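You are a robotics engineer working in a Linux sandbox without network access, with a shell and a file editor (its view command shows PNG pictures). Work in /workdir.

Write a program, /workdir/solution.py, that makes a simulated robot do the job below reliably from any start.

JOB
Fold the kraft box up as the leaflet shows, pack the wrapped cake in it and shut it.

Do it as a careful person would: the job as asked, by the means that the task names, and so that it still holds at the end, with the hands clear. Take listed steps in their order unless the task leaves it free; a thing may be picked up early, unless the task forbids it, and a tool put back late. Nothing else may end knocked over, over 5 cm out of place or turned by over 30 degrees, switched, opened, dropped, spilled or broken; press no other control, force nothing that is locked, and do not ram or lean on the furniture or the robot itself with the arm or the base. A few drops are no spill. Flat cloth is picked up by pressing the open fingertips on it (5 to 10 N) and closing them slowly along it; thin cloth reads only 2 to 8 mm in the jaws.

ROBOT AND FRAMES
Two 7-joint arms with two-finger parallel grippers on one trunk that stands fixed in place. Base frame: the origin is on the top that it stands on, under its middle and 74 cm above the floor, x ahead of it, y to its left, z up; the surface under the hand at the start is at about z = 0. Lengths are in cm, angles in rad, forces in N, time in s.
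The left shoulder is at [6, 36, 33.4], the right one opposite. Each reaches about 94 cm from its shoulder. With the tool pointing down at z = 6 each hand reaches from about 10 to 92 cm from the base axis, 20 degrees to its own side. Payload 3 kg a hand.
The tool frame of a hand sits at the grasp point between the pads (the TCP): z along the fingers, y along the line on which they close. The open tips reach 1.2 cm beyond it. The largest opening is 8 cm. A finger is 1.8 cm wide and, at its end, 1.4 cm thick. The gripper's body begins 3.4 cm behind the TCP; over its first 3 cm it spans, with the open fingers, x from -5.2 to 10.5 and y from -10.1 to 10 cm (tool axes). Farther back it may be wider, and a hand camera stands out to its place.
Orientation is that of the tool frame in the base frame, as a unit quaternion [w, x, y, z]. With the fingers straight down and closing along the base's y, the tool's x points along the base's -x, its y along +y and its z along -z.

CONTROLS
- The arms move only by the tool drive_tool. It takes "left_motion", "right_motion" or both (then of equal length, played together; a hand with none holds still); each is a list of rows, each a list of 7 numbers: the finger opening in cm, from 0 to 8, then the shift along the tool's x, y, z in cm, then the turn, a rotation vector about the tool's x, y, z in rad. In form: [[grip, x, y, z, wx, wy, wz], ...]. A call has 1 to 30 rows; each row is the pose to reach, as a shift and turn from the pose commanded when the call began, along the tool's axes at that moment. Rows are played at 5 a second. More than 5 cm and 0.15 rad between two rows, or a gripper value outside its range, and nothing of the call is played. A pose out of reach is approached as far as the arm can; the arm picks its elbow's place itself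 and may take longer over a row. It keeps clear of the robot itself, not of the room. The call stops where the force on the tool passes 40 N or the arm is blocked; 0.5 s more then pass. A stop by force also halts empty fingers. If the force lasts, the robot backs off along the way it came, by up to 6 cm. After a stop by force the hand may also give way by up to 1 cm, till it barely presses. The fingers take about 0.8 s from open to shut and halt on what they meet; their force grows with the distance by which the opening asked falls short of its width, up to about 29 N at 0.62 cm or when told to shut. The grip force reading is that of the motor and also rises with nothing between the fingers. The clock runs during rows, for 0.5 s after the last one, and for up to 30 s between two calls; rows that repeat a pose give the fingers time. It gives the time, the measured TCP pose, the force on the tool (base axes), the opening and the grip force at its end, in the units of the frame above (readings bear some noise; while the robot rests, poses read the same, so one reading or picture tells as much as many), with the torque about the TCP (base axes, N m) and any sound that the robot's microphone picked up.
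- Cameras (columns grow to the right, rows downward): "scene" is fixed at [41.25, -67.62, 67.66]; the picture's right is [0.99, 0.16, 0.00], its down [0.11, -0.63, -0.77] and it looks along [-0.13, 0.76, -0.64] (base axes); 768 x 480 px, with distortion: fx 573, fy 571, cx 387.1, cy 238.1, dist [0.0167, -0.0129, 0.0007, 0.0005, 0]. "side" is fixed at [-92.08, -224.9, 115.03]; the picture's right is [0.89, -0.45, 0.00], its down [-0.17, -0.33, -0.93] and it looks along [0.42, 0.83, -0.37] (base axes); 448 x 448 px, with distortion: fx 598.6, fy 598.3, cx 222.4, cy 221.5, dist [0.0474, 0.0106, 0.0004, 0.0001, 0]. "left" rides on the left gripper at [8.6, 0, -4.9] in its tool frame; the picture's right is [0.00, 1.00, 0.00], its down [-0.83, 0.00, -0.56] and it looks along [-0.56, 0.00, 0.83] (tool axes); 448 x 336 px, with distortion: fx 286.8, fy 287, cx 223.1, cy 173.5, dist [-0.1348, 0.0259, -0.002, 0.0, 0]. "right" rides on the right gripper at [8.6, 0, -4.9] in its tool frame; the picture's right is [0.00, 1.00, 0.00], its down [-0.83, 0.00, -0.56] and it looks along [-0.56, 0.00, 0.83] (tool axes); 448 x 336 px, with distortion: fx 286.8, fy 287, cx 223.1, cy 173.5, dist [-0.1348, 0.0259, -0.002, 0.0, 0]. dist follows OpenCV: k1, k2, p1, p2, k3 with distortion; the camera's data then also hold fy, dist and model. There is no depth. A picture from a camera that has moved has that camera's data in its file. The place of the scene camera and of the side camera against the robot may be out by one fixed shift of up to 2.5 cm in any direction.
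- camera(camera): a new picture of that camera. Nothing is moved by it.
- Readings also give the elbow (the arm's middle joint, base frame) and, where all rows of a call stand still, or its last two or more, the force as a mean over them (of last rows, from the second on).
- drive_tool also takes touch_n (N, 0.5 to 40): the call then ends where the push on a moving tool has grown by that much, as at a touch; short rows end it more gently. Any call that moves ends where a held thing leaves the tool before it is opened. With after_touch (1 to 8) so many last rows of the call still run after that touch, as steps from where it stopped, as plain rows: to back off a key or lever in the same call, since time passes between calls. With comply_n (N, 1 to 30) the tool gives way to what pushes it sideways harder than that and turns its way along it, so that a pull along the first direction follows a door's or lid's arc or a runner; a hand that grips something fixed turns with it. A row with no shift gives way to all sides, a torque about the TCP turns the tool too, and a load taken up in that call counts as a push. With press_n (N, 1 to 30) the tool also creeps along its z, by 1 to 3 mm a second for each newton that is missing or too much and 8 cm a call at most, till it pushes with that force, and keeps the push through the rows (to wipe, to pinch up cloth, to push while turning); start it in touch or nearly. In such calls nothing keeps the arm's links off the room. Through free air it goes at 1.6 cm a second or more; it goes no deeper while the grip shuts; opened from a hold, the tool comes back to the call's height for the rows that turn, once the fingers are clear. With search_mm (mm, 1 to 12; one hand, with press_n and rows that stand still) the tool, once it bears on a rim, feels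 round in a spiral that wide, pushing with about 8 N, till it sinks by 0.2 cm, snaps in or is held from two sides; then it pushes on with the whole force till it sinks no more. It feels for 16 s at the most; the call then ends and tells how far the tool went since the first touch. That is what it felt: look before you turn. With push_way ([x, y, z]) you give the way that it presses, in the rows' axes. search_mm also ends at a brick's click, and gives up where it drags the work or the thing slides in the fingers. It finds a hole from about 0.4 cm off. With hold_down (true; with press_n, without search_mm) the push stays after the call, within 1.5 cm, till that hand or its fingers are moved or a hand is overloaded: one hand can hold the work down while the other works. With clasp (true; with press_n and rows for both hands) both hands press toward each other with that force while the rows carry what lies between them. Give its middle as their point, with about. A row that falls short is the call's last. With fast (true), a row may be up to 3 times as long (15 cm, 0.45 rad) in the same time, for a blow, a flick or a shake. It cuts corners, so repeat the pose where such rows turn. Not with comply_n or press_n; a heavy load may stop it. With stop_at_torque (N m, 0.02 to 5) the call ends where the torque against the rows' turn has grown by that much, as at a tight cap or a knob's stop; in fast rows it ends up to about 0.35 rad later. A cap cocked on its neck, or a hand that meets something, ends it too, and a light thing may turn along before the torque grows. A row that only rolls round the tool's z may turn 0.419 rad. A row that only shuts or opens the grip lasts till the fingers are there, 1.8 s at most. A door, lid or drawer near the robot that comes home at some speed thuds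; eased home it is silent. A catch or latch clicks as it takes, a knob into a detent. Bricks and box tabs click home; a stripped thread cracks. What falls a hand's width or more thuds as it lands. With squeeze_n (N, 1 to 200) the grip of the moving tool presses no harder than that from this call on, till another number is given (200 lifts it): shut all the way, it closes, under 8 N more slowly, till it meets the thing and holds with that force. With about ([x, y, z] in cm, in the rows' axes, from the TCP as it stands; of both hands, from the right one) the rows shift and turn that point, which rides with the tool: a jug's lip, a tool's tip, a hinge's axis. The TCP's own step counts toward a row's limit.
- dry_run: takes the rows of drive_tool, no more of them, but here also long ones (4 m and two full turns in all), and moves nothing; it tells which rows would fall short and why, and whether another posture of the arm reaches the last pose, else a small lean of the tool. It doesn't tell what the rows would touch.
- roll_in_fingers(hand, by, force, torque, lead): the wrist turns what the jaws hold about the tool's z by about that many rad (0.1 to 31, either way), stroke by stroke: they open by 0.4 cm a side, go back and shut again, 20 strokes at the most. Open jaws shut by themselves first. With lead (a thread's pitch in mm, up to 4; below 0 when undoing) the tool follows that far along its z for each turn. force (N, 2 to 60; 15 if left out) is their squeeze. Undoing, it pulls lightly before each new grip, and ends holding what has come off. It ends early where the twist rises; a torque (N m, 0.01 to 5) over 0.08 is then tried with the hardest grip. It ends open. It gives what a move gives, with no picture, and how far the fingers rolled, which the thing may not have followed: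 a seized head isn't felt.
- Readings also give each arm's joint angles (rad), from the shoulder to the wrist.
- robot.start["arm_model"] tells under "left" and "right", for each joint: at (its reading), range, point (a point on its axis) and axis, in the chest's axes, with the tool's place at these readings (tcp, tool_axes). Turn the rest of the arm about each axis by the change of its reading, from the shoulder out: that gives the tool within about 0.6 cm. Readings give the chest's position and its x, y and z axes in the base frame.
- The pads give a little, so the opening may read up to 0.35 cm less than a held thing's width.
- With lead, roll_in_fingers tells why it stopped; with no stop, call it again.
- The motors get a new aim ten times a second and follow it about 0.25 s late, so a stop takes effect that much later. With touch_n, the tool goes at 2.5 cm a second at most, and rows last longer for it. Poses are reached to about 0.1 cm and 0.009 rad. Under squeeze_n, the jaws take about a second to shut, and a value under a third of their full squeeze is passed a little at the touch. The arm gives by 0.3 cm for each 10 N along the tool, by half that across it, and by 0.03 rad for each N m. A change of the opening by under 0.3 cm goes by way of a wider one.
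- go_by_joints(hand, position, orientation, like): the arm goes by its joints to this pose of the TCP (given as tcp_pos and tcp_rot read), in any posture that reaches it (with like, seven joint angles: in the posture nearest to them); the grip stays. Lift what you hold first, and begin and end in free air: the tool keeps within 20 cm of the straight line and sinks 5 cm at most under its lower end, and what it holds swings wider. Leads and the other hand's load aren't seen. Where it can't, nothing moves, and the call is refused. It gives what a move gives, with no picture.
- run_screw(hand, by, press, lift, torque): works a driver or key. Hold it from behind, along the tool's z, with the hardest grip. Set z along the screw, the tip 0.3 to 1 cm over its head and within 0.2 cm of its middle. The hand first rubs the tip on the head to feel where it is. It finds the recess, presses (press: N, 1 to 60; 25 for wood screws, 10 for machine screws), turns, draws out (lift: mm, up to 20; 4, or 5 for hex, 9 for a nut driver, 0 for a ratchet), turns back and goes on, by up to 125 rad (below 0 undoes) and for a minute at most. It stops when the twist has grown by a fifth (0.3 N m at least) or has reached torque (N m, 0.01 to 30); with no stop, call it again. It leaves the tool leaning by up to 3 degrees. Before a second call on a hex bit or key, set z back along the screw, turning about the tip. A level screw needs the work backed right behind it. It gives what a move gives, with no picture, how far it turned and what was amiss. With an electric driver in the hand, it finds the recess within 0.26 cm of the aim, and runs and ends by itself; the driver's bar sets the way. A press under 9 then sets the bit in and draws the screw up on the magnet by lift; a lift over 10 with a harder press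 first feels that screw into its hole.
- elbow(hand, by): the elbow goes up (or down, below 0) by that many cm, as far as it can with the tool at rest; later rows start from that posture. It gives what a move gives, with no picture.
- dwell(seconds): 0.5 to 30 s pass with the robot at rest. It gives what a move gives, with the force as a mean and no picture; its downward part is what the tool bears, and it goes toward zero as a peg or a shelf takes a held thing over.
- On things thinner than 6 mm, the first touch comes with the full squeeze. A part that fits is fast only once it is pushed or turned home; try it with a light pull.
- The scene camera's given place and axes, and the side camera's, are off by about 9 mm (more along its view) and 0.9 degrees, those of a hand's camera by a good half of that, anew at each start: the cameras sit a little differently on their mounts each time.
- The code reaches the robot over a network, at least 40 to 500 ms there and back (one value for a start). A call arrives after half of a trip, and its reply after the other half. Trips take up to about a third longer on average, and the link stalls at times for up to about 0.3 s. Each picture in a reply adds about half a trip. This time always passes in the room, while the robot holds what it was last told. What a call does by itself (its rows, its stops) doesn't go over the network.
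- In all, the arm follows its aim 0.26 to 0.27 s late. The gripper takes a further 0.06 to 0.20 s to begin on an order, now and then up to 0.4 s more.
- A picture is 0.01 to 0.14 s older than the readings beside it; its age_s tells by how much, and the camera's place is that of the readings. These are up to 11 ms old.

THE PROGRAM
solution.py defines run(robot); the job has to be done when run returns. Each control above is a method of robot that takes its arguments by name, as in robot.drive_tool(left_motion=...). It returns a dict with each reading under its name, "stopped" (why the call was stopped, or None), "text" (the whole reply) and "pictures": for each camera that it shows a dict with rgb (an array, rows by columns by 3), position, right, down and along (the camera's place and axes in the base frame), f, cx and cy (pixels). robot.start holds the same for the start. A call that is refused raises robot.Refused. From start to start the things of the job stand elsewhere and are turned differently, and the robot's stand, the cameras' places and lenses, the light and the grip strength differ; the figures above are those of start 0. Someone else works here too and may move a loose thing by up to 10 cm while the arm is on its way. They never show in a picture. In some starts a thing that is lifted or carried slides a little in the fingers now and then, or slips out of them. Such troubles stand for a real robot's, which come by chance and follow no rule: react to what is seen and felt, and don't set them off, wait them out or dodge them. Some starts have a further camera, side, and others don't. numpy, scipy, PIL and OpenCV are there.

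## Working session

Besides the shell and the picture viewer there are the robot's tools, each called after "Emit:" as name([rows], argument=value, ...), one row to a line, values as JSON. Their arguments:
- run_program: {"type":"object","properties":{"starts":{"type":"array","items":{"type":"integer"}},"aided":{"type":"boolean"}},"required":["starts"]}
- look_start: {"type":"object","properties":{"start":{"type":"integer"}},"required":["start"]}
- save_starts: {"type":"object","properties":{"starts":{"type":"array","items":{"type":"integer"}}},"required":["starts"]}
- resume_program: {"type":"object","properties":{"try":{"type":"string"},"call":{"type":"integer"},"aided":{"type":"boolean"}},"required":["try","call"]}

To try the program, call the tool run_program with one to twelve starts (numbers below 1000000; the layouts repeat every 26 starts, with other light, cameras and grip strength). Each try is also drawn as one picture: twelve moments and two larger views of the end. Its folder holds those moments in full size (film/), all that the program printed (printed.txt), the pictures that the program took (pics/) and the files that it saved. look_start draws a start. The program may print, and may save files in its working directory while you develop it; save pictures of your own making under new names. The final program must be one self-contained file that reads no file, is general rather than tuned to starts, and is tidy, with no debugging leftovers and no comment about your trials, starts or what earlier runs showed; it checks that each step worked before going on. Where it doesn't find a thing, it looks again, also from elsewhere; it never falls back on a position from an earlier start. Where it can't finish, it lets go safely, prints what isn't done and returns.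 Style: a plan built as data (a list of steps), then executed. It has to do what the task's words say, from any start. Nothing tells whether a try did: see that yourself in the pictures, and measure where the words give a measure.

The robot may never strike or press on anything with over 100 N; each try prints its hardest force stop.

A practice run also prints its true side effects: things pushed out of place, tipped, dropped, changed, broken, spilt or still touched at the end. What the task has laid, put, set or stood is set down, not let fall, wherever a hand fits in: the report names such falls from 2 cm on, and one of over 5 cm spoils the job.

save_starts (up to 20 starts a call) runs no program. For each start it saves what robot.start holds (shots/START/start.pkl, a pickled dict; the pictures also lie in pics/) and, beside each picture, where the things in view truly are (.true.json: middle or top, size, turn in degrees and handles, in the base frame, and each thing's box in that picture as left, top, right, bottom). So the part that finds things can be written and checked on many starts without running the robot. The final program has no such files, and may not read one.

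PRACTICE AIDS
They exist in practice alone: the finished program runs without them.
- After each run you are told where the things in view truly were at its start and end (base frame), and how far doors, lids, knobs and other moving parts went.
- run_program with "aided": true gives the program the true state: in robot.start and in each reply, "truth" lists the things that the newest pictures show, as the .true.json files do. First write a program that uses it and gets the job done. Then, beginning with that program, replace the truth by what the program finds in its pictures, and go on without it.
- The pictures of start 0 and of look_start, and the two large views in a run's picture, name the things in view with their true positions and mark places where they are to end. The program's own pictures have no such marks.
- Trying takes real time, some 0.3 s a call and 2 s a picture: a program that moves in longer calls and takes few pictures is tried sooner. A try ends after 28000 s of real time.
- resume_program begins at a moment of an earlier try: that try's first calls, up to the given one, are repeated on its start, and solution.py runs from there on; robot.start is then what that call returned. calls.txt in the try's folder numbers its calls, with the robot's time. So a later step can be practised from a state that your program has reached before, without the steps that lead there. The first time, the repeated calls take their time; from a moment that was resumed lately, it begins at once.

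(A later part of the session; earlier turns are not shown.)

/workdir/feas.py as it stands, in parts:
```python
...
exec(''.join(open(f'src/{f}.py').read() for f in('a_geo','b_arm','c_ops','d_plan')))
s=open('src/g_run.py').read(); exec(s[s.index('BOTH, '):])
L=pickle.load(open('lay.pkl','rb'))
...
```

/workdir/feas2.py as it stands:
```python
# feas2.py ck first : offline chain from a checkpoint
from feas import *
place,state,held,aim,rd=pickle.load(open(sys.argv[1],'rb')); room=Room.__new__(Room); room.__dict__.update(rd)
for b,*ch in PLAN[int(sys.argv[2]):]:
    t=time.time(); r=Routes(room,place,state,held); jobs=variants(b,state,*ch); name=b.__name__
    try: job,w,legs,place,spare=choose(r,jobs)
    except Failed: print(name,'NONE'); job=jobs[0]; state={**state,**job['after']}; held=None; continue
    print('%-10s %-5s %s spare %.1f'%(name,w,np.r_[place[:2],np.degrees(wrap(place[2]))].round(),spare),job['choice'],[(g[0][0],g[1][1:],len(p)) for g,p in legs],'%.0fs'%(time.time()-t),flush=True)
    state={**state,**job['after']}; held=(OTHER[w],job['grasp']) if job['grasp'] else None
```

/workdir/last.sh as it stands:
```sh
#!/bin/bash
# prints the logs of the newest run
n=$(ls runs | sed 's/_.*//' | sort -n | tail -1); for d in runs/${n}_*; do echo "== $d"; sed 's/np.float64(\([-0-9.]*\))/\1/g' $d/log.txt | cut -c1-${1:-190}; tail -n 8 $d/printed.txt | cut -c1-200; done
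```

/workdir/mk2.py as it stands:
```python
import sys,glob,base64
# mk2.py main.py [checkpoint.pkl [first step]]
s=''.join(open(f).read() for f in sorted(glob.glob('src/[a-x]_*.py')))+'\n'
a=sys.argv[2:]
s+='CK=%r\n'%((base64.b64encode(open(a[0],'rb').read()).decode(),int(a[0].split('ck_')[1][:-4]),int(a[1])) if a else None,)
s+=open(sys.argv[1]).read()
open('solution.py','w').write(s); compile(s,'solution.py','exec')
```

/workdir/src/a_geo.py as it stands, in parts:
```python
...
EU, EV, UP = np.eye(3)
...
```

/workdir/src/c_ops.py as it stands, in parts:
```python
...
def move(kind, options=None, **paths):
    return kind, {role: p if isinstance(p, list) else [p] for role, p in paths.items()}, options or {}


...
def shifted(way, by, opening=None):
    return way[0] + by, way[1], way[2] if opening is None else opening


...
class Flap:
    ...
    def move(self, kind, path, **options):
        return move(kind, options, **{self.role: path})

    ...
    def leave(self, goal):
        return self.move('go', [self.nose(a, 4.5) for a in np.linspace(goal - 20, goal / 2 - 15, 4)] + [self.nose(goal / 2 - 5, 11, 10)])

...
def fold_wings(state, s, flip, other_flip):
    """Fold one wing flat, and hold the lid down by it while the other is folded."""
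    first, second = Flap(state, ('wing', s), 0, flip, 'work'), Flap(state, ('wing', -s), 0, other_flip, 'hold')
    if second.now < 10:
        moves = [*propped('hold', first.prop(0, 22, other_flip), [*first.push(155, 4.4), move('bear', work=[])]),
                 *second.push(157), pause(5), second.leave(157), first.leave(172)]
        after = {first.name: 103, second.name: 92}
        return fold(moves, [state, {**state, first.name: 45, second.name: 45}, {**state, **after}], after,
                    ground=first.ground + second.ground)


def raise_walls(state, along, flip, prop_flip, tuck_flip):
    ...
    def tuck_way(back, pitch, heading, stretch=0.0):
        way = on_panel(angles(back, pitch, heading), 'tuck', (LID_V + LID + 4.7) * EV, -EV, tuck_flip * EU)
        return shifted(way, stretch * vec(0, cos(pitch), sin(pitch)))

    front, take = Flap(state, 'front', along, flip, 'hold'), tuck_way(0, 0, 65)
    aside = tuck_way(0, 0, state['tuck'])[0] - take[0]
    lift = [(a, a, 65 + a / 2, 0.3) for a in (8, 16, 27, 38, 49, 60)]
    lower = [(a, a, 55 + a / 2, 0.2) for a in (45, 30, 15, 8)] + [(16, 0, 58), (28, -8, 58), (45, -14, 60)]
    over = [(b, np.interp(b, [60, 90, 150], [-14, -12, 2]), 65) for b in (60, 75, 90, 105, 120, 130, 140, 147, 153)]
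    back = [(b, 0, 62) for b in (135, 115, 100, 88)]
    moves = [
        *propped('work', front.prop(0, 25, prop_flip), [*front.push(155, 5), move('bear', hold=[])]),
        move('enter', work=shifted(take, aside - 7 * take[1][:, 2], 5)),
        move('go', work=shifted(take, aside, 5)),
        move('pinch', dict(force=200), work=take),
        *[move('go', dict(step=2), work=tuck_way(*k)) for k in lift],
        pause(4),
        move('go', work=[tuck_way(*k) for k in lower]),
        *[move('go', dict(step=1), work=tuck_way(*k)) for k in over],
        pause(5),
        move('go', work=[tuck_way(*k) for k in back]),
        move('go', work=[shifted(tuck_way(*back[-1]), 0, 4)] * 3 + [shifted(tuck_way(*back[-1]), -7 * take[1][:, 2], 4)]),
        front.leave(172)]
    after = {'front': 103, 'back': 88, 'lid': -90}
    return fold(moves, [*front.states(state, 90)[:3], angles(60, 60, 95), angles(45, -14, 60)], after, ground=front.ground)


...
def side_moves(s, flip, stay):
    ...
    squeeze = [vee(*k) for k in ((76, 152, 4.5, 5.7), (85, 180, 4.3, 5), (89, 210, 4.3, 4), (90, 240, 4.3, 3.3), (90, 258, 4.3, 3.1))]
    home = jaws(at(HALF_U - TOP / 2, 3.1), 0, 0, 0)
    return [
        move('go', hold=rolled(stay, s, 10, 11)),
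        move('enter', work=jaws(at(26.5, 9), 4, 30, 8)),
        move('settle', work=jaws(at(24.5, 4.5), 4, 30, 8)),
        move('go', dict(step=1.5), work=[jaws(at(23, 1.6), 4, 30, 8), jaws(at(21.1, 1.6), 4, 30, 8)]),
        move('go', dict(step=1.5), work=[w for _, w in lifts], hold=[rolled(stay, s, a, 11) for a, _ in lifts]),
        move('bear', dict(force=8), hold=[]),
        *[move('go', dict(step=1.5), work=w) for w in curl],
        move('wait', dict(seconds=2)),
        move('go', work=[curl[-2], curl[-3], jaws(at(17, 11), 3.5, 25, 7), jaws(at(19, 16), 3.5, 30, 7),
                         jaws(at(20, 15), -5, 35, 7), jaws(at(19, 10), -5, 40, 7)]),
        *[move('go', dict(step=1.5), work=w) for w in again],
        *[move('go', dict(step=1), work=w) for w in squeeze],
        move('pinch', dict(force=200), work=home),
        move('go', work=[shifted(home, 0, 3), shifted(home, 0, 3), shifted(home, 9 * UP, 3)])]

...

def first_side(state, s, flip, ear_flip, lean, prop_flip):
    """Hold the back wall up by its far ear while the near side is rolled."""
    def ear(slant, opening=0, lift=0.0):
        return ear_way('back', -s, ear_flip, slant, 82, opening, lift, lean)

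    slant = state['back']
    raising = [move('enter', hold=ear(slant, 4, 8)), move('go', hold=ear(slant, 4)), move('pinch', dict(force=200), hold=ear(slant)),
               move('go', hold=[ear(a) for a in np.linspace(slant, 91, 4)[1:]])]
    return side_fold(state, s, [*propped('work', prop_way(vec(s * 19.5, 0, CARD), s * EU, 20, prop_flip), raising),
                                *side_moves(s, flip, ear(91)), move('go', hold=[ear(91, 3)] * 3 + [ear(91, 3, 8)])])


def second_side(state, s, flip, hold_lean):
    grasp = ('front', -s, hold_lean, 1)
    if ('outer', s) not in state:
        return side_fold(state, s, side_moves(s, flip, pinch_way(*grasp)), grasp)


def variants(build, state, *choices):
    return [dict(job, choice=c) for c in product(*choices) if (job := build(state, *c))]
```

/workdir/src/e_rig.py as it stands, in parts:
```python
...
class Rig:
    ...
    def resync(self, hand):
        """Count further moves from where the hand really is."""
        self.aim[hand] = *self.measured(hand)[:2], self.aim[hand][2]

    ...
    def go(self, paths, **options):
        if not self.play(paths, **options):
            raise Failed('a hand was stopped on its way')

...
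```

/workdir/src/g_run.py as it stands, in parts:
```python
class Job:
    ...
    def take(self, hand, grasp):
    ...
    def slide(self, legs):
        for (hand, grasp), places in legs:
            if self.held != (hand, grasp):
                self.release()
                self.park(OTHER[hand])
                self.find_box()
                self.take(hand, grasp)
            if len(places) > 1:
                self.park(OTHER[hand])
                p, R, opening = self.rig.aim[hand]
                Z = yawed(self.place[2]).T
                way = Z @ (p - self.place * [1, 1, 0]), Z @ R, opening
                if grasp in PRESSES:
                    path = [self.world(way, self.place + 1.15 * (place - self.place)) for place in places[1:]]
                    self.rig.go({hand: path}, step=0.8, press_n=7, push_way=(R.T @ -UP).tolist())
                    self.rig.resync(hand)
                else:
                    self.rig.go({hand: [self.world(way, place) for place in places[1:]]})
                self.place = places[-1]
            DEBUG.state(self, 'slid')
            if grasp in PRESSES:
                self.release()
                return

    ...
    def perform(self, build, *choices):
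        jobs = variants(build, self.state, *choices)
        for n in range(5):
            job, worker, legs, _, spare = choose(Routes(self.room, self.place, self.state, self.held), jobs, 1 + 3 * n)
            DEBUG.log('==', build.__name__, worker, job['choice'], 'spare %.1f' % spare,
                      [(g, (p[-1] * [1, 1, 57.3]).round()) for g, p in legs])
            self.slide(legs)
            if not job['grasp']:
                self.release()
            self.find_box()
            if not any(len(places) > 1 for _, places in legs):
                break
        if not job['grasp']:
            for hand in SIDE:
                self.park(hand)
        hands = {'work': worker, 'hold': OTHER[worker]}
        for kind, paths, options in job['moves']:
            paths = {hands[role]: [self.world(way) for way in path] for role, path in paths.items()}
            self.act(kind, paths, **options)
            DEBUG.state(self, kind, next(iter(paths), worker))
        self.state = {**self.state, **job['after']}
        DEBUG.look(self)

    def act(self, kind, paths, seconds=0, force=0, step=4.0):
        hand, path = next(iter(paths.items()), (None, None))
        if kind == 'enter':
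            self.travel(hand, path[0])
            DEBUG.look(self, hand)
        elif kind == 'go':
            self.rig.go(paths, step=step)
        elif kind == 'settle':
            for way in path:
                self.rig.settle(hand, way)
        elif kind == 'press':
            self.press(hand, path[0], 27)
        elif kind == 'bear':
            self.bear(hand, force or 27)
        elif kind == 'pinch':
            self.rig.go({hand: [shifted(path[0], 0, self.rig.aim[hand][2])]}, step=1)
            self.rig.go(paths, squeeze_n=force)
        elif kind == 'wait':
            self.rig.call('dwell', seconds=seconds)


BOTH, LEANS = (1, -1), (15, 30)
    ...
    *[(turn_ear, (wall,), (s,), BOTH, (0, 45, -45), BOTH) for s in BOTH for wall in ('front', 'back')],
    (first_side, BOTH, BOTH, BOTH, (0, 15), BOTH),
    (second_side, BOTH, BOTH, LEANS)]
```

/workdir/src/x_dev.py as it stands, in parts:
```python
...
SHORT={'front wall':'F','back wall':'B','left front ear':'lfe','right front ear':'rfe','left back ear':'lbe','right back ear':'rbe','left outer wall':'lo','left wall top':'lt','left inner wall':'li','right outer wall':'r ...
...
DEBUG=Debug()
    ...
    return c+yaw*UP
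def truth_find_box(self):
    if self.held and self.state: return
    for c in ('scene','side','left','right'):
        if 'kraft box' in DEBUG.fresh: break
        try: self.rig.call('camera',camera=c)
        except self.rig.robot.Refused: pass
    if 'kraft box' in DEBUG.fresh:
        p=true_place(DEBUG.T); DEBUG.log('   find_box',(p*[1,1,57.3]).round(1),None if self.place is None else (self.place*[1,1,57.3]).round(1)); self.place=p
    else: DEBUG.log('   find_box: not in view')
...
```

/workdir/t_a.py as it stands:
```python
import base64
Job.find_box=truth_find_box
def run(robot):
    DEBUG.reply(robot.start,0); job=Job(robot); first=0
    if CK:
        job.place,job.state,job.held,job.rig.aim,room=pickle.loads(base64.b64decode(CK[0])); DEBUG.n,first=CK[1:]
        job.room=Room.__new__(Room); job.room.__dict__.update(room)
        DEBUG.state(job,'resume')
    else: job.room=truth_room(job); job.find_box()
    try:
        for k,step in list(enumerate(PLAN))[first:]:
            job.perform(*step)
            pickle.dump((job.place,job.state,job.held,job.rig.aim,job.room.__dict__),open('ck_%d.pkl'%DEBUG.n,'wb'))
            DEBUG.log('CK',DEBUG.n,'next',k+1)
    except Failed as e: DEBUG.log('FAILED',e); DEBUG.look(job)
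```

```bash
cd /workdir; python3 - <<'E'
s=open('src/c_ops.py').read()
s=s.replace("""    over = [(b, np.interp(b, [60, 90, 150], [-14, -12, 2]), 65) for b in (60, 75, 90, 105, 120, 130, 140, 147, 153)]
    back = [(b, 0, 62) for b in (135, 115, 100, 88)]""","""    over = [(b, max(b - 134, -12), max(b - 80, 62)) for b in (60, 90, 120, 135, 145, 152, 158)]
    back = [(b, p, p + 58) for b, p in ((140, 14), (120, 8), (104, 6), (92, 8))]""")
s=s.replace("""        move('go', work=[shifted(tuck_way(*back[-1]), 0, 4)] * 3 + [shifted(tuck_way(*back[-1]), -7 * take[1][:, 2], 4)]),
        front.leave(172)]
    after = {'front': 103, 'back': 88, 'lid': -90}""","""        move('go', work=[shifted(tuck_way(*back[-1]), 0, g) for g in (0.5, 1, 1.5, 2, 3, 4)]),
        move('go', work=shifted(tuck_way(*back[-1]), -7 * tuck_way(*back[-1])[1][:, 2], 4)),
        move('lift', hold=[]), front.leave(165)]
    after = {'front': 95, 'back': 90, 'lid': -82, **{(wall + ' ear', s): -30 for wall in ('front', 'back') for s in (1, -1)}}""")
s=s.replace("second.leave(157), first.leave(172)]","second.leave(157), move('lift', work=[]), first.leave(165)]")
s=s.replace("    if ('outer', s) not in state:","    if state.get(('outer', s), 0) < 45:")
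s=s.replace("        move('bear', dict(force=8), hold=[]),\n","")
s=s.replace("""def second_side(state, s, flip, hold_lean):""","""def roll_side(state, s, flip, hold_lean):""")
a=s.index('def first_side'); b=s.index('def roll_side'); s=s[:a]+s[b:]
open('src/c_ops.py','w').write(s)
s=open('src/g_run.py').read()
s=s.replace("    (first_side, BOTH, BOTH, BOTH, (0, 15), BOTH),\n    (second_side, BOTH, BOTH, LEANS)]","    *[(roll_side, BOTH, BOTH, LEANS)] * 2]")
s=s.replace("        elif kind == 'pinch':","        elif kind == 'lift':\n            self.rig.go({hand: [shifted(self.rig.aim[hand], 2.5 * UP)] * 2})\n            self.rig.resync(hand)\n        elif kind == 'pinch':")
s=s.replace("""        jobs = variants(build, self.state, *choices)
        for n in range(5):
""","""        for n in range(5):
            self.find_box()
            jobs = variants(build, self.state, *choices)
""").replace("            self.find_box()\n            if not any(","            if not any(")
open('src/g_run.py','w').write(s)
s=open('src/x_dev.py').read()
s=s.replace("def truth_find_box(self):\n","""NAME={'F':'front','B':'back','L':'lid','T':'tuck',**{a+b:(n,s) for a,s in (('l',-1),('r',1)) for b,n in (('fe','front ear'),('be','back ear'),('w','wing'),('o','outer'),('t','top'),('i','inner'))}}
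def truth_find_box(self):
    for n,x in DEBUG.T.items():
        if n[10:] in SHORT and not self.held:
            k=NAME[SHORT[n[10:]]]
            if abs(x['now'])>4 or k in self.state: self.state[k]=round(x['now'])
""")
open('src/x_dev.py','w').write(s)
E
python3 mk2.py t_a.py runs/039_start13/ck_111.pkl 3; python3 feas2.py runs/039_start13/ck_111.pkl 3
```

```text
raise_walls left  [37. 18.  2.] spare 0.9 (1, 1, 1, -1) [('l', (1, 25, 1), 16)] 6s
turn_ear   right [37. 16. 22.] spare 2.8 ('front', 1, -1, 0, -1) [('r', (1, 30, 1), 5)] 4s
turn_ear   right [37. 10. 22.] spare 2.3 ('back', 1, 1, 0, -1) [('r', (1, 30, 1), 6)] 4s
turn_ear   right [35. 10. 32.] spare 2.2 ('front', -1, -1, 0, 1) [('r', (1, 30, 1), 4)] 4s
turn_ear   right [35. 10. 32.] spare 2.5 ('back', -1, 1, 0, 1) [] 3s
roll_side  right [ 35.  10. 102.] spare 1.9 (-1, -1, 30) [('l', (1, 30, 1), 15)] 6s
roll_side  left  [37. -4. 72.] spare 1.9 (1, -1, 30) [('l', (1, 30, 1), 3), ('r', (-1, 30, 1), 12)] 4s
```

Emit:
resume_program(try="039_start13", call=111, aided=true)

```text
start 13: the program ran to its end; ended at 603 s after 198 calls; force stops 0; side effects: kraft right inner is still touched; picture: runs/040_start13/film.png
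truly, at the start (base frame, cm): kraft box middle [13.1, -14.9, 0.1], turned -96.0 degrees; wrapped cake middle [20.2, -59.1, 2.7], turned -130.0 degrees; kraft box inside top [13.5, -14.9, 0.2], turned -96.0 degrees; box leaflet middle [57.1, -17.8, 13.3], turned -106.0 degrees; kraft box tuck flap middle [41.5, -17.7, 0.1], turned to -0.0 degrees (shut 90.0, open 0.0); kraft box left lid wing middle [33.4, -6.4, 0.1], turned to 0.0 degrees (shut 90.0, open 0.0); kraft box lid middle [32.3, -16.8, 0.1], turned to -0.0 degrees (shut 90.0, open 0.0); red t-shirt middle [9.0, -89.3, 1.1]; kraft box right lid wing middle [31.3, -27.2, 0.1], turned to 0.0 degrees (shut 90.0, open 0.0); kraft box left back ear middle [23.7, -4.8, 0.1], turned to 0.0 degrees (shut 90.0, open 0.0); kraft box back wall middle [22.7, -15.8, 0.1], turned to -0.0 degrees (shut 90.0, open 0.0); cake tray middle [20.2, -59.1, 0.6], turned -130.0 degrees; yellow t-shirt middle [30.0, -89.3, 1.1]; kraft box right back ear middle [21.4, -26.8, 0.1], turned to 0.0 degrees (shut 90.0, open 0.0)
truly, at the end (base frame, cm): kraft box middle [35.7, 10.8, 0.1], turned 44.0 degrees; wrapped cake middle [20.2, -59.1, 2.7], turned -130.0 degrees; kraft box inside top [35.4, 11.1, 0.2], turned 44.0 degrees; kraft box right inner wall middle [50.0, 24.5, 0.1], turned to 0.8 degrees (shut 90.0, open 0.0); kraft box right wall top middle [47.2, 21.9, 0.1], turned to -0.7 degrees (shut 90.0, open 0.0); kraft box right outer wall middle [44.5, 19.3, 0.1], turned to 0.0 degrees (shut 90.0, open 0.0); kraft box left lid wing middle [19.6, 17.2, 7.5], turned to 102.9 degrees (shut 90.0, open 0.0); kraft box left back ear middle [22.3, 8.8, 3.1], turned to -7.7 degrees (shut 90.0, open 0.0); kraft box right front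 ear middle [44.5, 14.3, 3.7], turned to 81.0 degrees (shut 90.0, open 0.0); kraft box right back ear middle [38.4, 20.6, 4.4], turned to 80.9 degrees (shut 90.0, open 0.0); kraft box lid middle [25.3, 21.6, 5.0], turned to -80.1 degrees (shut 90.0, open 0.0); kraft box back wall middle [30.4, 16.3, 3.4], turned to 64.3 degrees (shut 90.0, open 0.0); kraft box left outer wall middle [26.9, 2.3, 0.1], turned to 0.0 degrees (shut 90.0, open 0.0); kraft box left wall top middle [24.2, -0.4, 0.1], turned to -0.4 degrees (shut 90.0, open 0.0); kraft box left front ear middle [31.9, 2.1, 3.7], turned to 81.1 degrees (shut 90.0, open 0.0); kraft box left inner wall middle [21.5, -3.0, 0.2], turned to 0.9 degrees (shut 90.0, open 0.0)
truly, parts that move: kraft box tuck flap turns from 90 (shut) to 0 (open) degrees: -0 at the start, -0 to 110.4 on the way, 60.1 at the end; kraft box left lid wing turns from 90 (shut) to 0 (open) degrees: 0 at the start, 0 to 103.9 on the way, 102.9 at the end; kraft box lid turns from 90 (shut) to 0 (open) degrees: -0 at the start, -134.5 to 7.6 on the way, -80.1 at the end; kraft box right lid wing turns from 90 (shut) to 0 (open) degrees: 0 at the start, 0 to 92.2 on the way, 72.7 at the end; kraft box left back ear turns from 90 (shut) to 0 (open) degrees: 0 at the start, -23.8 to 0.3 on the way, -7.7 at the end; kraft box back wall turns from 90 (shut) to 0 (open) degrees: -0 at the start, -0.1 to 142 on the way, 64.3 at the end; kraft box right back ear turns from 90 (shut) to 0 (open) degrees: 0 at the start, -5.8 to 139.8 on the way, 80.9 at the end; kraft box left outer wall turns from 90 (shut) to 0 (open) degrees: 0 at the start, -3.9 to 1.1 on the way, 0 at the end
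```

```bash
cd /workdir; cat > show.sh <<'E'
#!/bin/bash
# compact log of the newest run: show.sh [sed range]
./last.sh 230 | grep -v 'travel\|find_box\|enter\|settle\|take2\|take3\| wait ' | sed 's/ q3.*//; s/ t=[0-9]*//; s/ 0.1\]/]/; s/ t0$//; s/  */ /g; s/\([0-9]\)\.\([] ]\)/\1\2/g' | python3 -c "
import sys,re
last={};box=None
for l in sys.stdin:
    l=l.rstrip()
    if '|' in l:
        a,b=l.split('|',1); bx=b[b.index('box'):] if 'box' in b else box
        d=dict(re.findall(r'(\w+)=(-?\d+)',b)); ch=' '.join(k+'='+v for k,v in d.items() if abs(int(v)-int(last.get(k,0)))>1)
        for k,v in d.items():
            if abs(int(v)-int(last.get(k,0)))>1: last[k]=v
        l=a+'| '+ch+(' '+bx if bx!=box else ''); box=bx
    print(l)
" | sed -n "${1:-1,200}p"
E
chmod +x show.sh; ./show.sh
```

```text
== runs/040_start13
111 resume l [-2.2 33.4 9.5] F [-0 1 0] g=0.02 | lw=104 rw=90 T=62 box [29.4, 17.9,] -58.0
== raise_walls left (1, 1, 1, -1) spare 0.9 [(('left', (('wing', 1), 1, 25, 1)), array([37., 18., 2]))]
117 take1 l [ 7.7 20.5 4.7] F [1 0 0] g=0.19 | 
121 slid l [ 7.8 20.6 4.8] F [ 1 -0 0] g=0.18 |  box [37.4, 18.0,] 2.0
== raise_walls left (1, 1, 1, -1) spare 0.9 []
131 press l [3.5 5 1.7] F [-2 0 18] g=2.99 | 
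142 go r [ 3.6 -14.1 1.2] F [ -1 -13 4] g=0.00 |  box [37.5, 18.0,] 2.0
143 go r [ 3.6 -12.3 6 ] F [ -3 -12 8] g=0.00 | F=41 box [37.5, 18.1,] 2.0
144 go r [ 3.5 -15.8 6.2] F [-0 -1 -1] g=0.00 | F=15
145 go r [ 3.5 -3.1 3.5] F [-2 -8 11] g=0.00 | F=149 lfe=-19 rfe=-19 box [37.5, 18.2,] 2.0
146 bear r [ 3.5 -2.7 2.6] F [-7 -2 26] g=0.00 | F=161 lfe=-67 rfe=-56
147 go l [3.2 4.9 8.9] F [-0 1 1] g=2.99 | 
151 go l [-0.1 27.5 4.2] F [-1 0 -0] g=4.98 | 
153 pinch l [ 0 27.4 4.4] F [0 3 0] g=0.20 | T=65
154 go l [-0 27 7.2] F [ 3 -3 -2] g=0.20 | B=6 L=3 T=59 box [37.5, 18.2,] 3.0
155 go l [-0.1 26.1 9.8] F [ 2 -3 -1] g=0.20 | B=12 L=6 T=54
156 go l [-0.1 24.3 13.3] F [ 3 -5 -4] g=0.20 | B=22 T=48
157 go l [-0.1 21.9 16.5] F [ 0 -2 -2] g=0.20 | B=33 L=8 T=43
158 go l [-0 18.9 19.3] F [ 3 -3 -5] g=0.20 | B=46 L=6 T=37
159 go l [-0.1 15.4 21.5] F [ 4 -3 -5] g=0.20 | B=56 T=32 box [37.5, 18.2,] 3.0 t1
161 go l [-0 25.4 6.4] F [2 3 0] g=0.20 | B=44 L=-57 rfe=-58 T=74 box [37.6, 18.1,] 3.0
162 go l [ 0 23.8 8 ] F [0 3 1] g=0.20 | B=59 L=-70
163 go l [ 0 20.1 9 ] F [ 2 3 -0] g=0.20 | B=90 L=-102
164 go l [ 0 16.5 8.1] F [ 4 2 -0] g=0.20 | B=120 L=-132
165 go l [ 0 15.2 9.6] F [4 2 1] g=0.20 | B=136 L=-134 T=62
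166 go l [ 0 14.2 10.8] F [1 9 2] g=0.24 | B=140 L=-132
167 go l [-0 12.8 11.6] F [-0 12 2] g=0.50 | L=-130 T=75
168 go l [-0 11.7 12.3] F [-0 11 3] g=0.70 | lbe=-2 L=-126 rbe=-2 T=83
170 go l [-0.1 19.7 13.2] F [-1 1 1] g=0.16 | B=92 L=-85 T=59
171 go l [ 0 19.7 13.1] F [0 0 0] g=3.97 | B=81 L=-77
172 go l [-0 22.3 19.3] F [ 0 1 -0] g=3.97 | B=67 L=-75
173 lift r [ 3.5 -2.9 3.8] F [-1 0 0] g=0.00 | F=143 lfe=-38 rfe=-32 box [37.3, 18.7,] 4.0
174 go r [ 3.5 -9.7 12 ] F [-1 1 0] g=0.00 | F=95 box [37.4, 18.7,] 4.0
 ALL B=66 F=95 lbe=-6 lfe=-38 lw=104 L=-75 rfe=-32 rw=90 T=60
CK 175 next 4
== turn_ear right ('front', 1, -1, 45, -1) spare 4.2 [(('right', ('front', 1, 30, 1)), array([37., 19., 24]))]
181 take1 r [ 5.4 -5.6 5.9] F [-0 -0 0] g=0.22 |  box [37.3, 18.6,] 4.0
187 slid r [ 5.5 -6.2 5.9] F [-0 -1 4] g=0.19 | B=64 F=90 box [37.4, 18.7,] 24.0
== turn_ear right ('front', 1, -1, 45, -1) spare 4.2 []
199 press l [-19.2 0.2 1.6] F [ 3 5 21] g=2.98 | F=94
203 go r [11.7 -7.8 5.6] F [-0 1 1] g=3.97 | 
205 pinch r [11.6 -7.9 5.6] F [ 1 0 -0] g=0.20 | 
206 go r [ 5.2 -3.4 5.5] F [ 2 -0 2] g=0.19 | F=90 rfe=140 box [37.4, 18.7, 0.2] 24.0
208 go r [ 8.8 -2.2 11.5] F [ 0 -1 -0] g=2.46 | rfe=81 box [37.4, 18.7,] 24.0
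209 go l [-19.3 0.3 9 ] F [0 0 0] g=2.97 | 
 ALL B=63 F=90 lfe=-38 lw=103 L=-75 rfe=81 rw=90 T=60
CK 210 next 5
== turn_ear right ('back', 1, 1, -45, 1) spare 2.4 [(('right', ('front', 0, 0, 1)), array([ 33., 21., -86]))]
218 take1 r [ 0.1 -6.2 5.3] F [ 0 1 -0] g=0.16 |  box [37.5, 18.6,] 24.0
224 slid r [ 0.1 -6.1 5.3] F [1 2 8] g=0.18 | B=62 box [33.4, 20.8,] -85.0
== turn_ear right ('back', 1, 1, -45, 1) spare 2.3 []
233 press l [-19.2 -0.2 1.6] F [ 0 -6 22] g=2.92 |  box [33.4, 20.7,] -86.0
237 go r [12.5 8.6 4.7] F [ 1 -0 -1] g=3.98 | B=55
239 pinch r [12.5 8.6 4.8] F [ 2 -0 3] g=0.19 | B=62 L=-94 box [33.4, 20.7, 0.2] -86.0
240 go r [5.1 3.5 5.5] F [-3 1 0] g=0.20 | B=88 lbe=-24 li=2 lo=-4 L=-84 rbe=140 rw=70 box [33.4, 20.7, 0.3] -86.0 t1
242 go r [ 8.9 2.1 11.4] F [-1 0 -0] g=2.50 | B=67 lbe=-11 lo=-1 rbe=81 rw=72 box [33.4, 20.7,] -86.0
243 go l [-19.1 -0.2 8.9] F [ 0 -1 -1] g=2.98 | 
 ALL B=67 F=90 lbe=-11 lfe=-38 li=1 lw=103 L=-84 rbe=81 rfe=81 rw=72 T=60
CK 244 next 6
== turn_ear right ('front', -1, -1, 45, 1) spare 2.1 [(('right', ('front', 0, 0, 1)), array([ 33., 21., -16]))]
249 take1 r [ 0.1 -6.1 5.2] F [ 0 -0 -0] g=0.18 | L=-82
255 slid r [-0 -6 5.2] F [-0 -1 0] g=0.18 | lbe=-8 box [33.4, 20.8,] -16.0
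== turn_ear right ('front', -1, -1, 45, 1) spare 2.1 []
264 press l [19.2 -0.3 1.6] F [-8 -0 16] g=2.98 |  box [33.5, 20.8,] -16.0
268 go r [-11.5 -8.8 5.5] F [0 0 0] g=3.95 | 
270 pinch r [-11.6 -8.9 5.5] F [-1 0 0] g=0.16 |  box [33.6, 20.7,] -16.0
271 go r [-4.9 -3.5 5.6] F [5 1 2] g=0.17 | B=70 F=88 lfe=140 lo=1 ri=2 ro=-3 box [33.6, 20.7, 0.3] -16.0 t1
273 go r [-8.8 -2.2 11.5] F [-1 1 0] g=2.47 | B=67 lfe=81 box [33.6, 20.7,] -16.0
274 go l [19.2 -0.2 8.8] F [ 1 1 -0] g=2.98 | 
 ALL B=67 F=89 lbe=-8 lfe=81 li=1 lw=103 L=-81 rbe=81 rfe=81 rw=73 T=60
CK 275 next 7
== turn_ear right ('back', -1, 1, 0, 1) spare 2.2 [(('right', ('front', 1, 30, 1)), array([36., 11., 44]))]
 jump refused 2 it found no way there; nothing moved
 jump refused 1 it found no way there; nothing moved
 jump refused 0 it found no way there; nothing moved
283 take1 r [ 5.4 -6.2 5.7] F [0 0 0] g=0.18 | 
289 slid r [ 5.4 -6.1 6.1] F [1 0 2] g=0.19 | B=64 L=-80 box [35.6, 10.7, 0.3] 44.0 t1
== turn_ear right ('back', -1, 1, 0, 1) spare 0.5 []
299 press l [19.1 -0 1.6] F [-5 4 18] g=3.01 |  box [35.7, 10.8,] 44.0
 jump refused 2 it found no way there; nothing moved
 jump refused 1 it found no way there; nothing moved
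 jump refused 0 it found no way there; nothing moved
 !! right hand out of reach, approached as far as the arm can: row 6 (row 6: the arm would meet the other arm; short by 1.6 cm and 0.017 rad)
FAILED a hand was stopped on its way
 ALL B=64 F=87 lbe=-8 lfe=81 li=1 lw=103 L=-80 rbe=81 rfe=81 ri=1 rw=73 T=60
```

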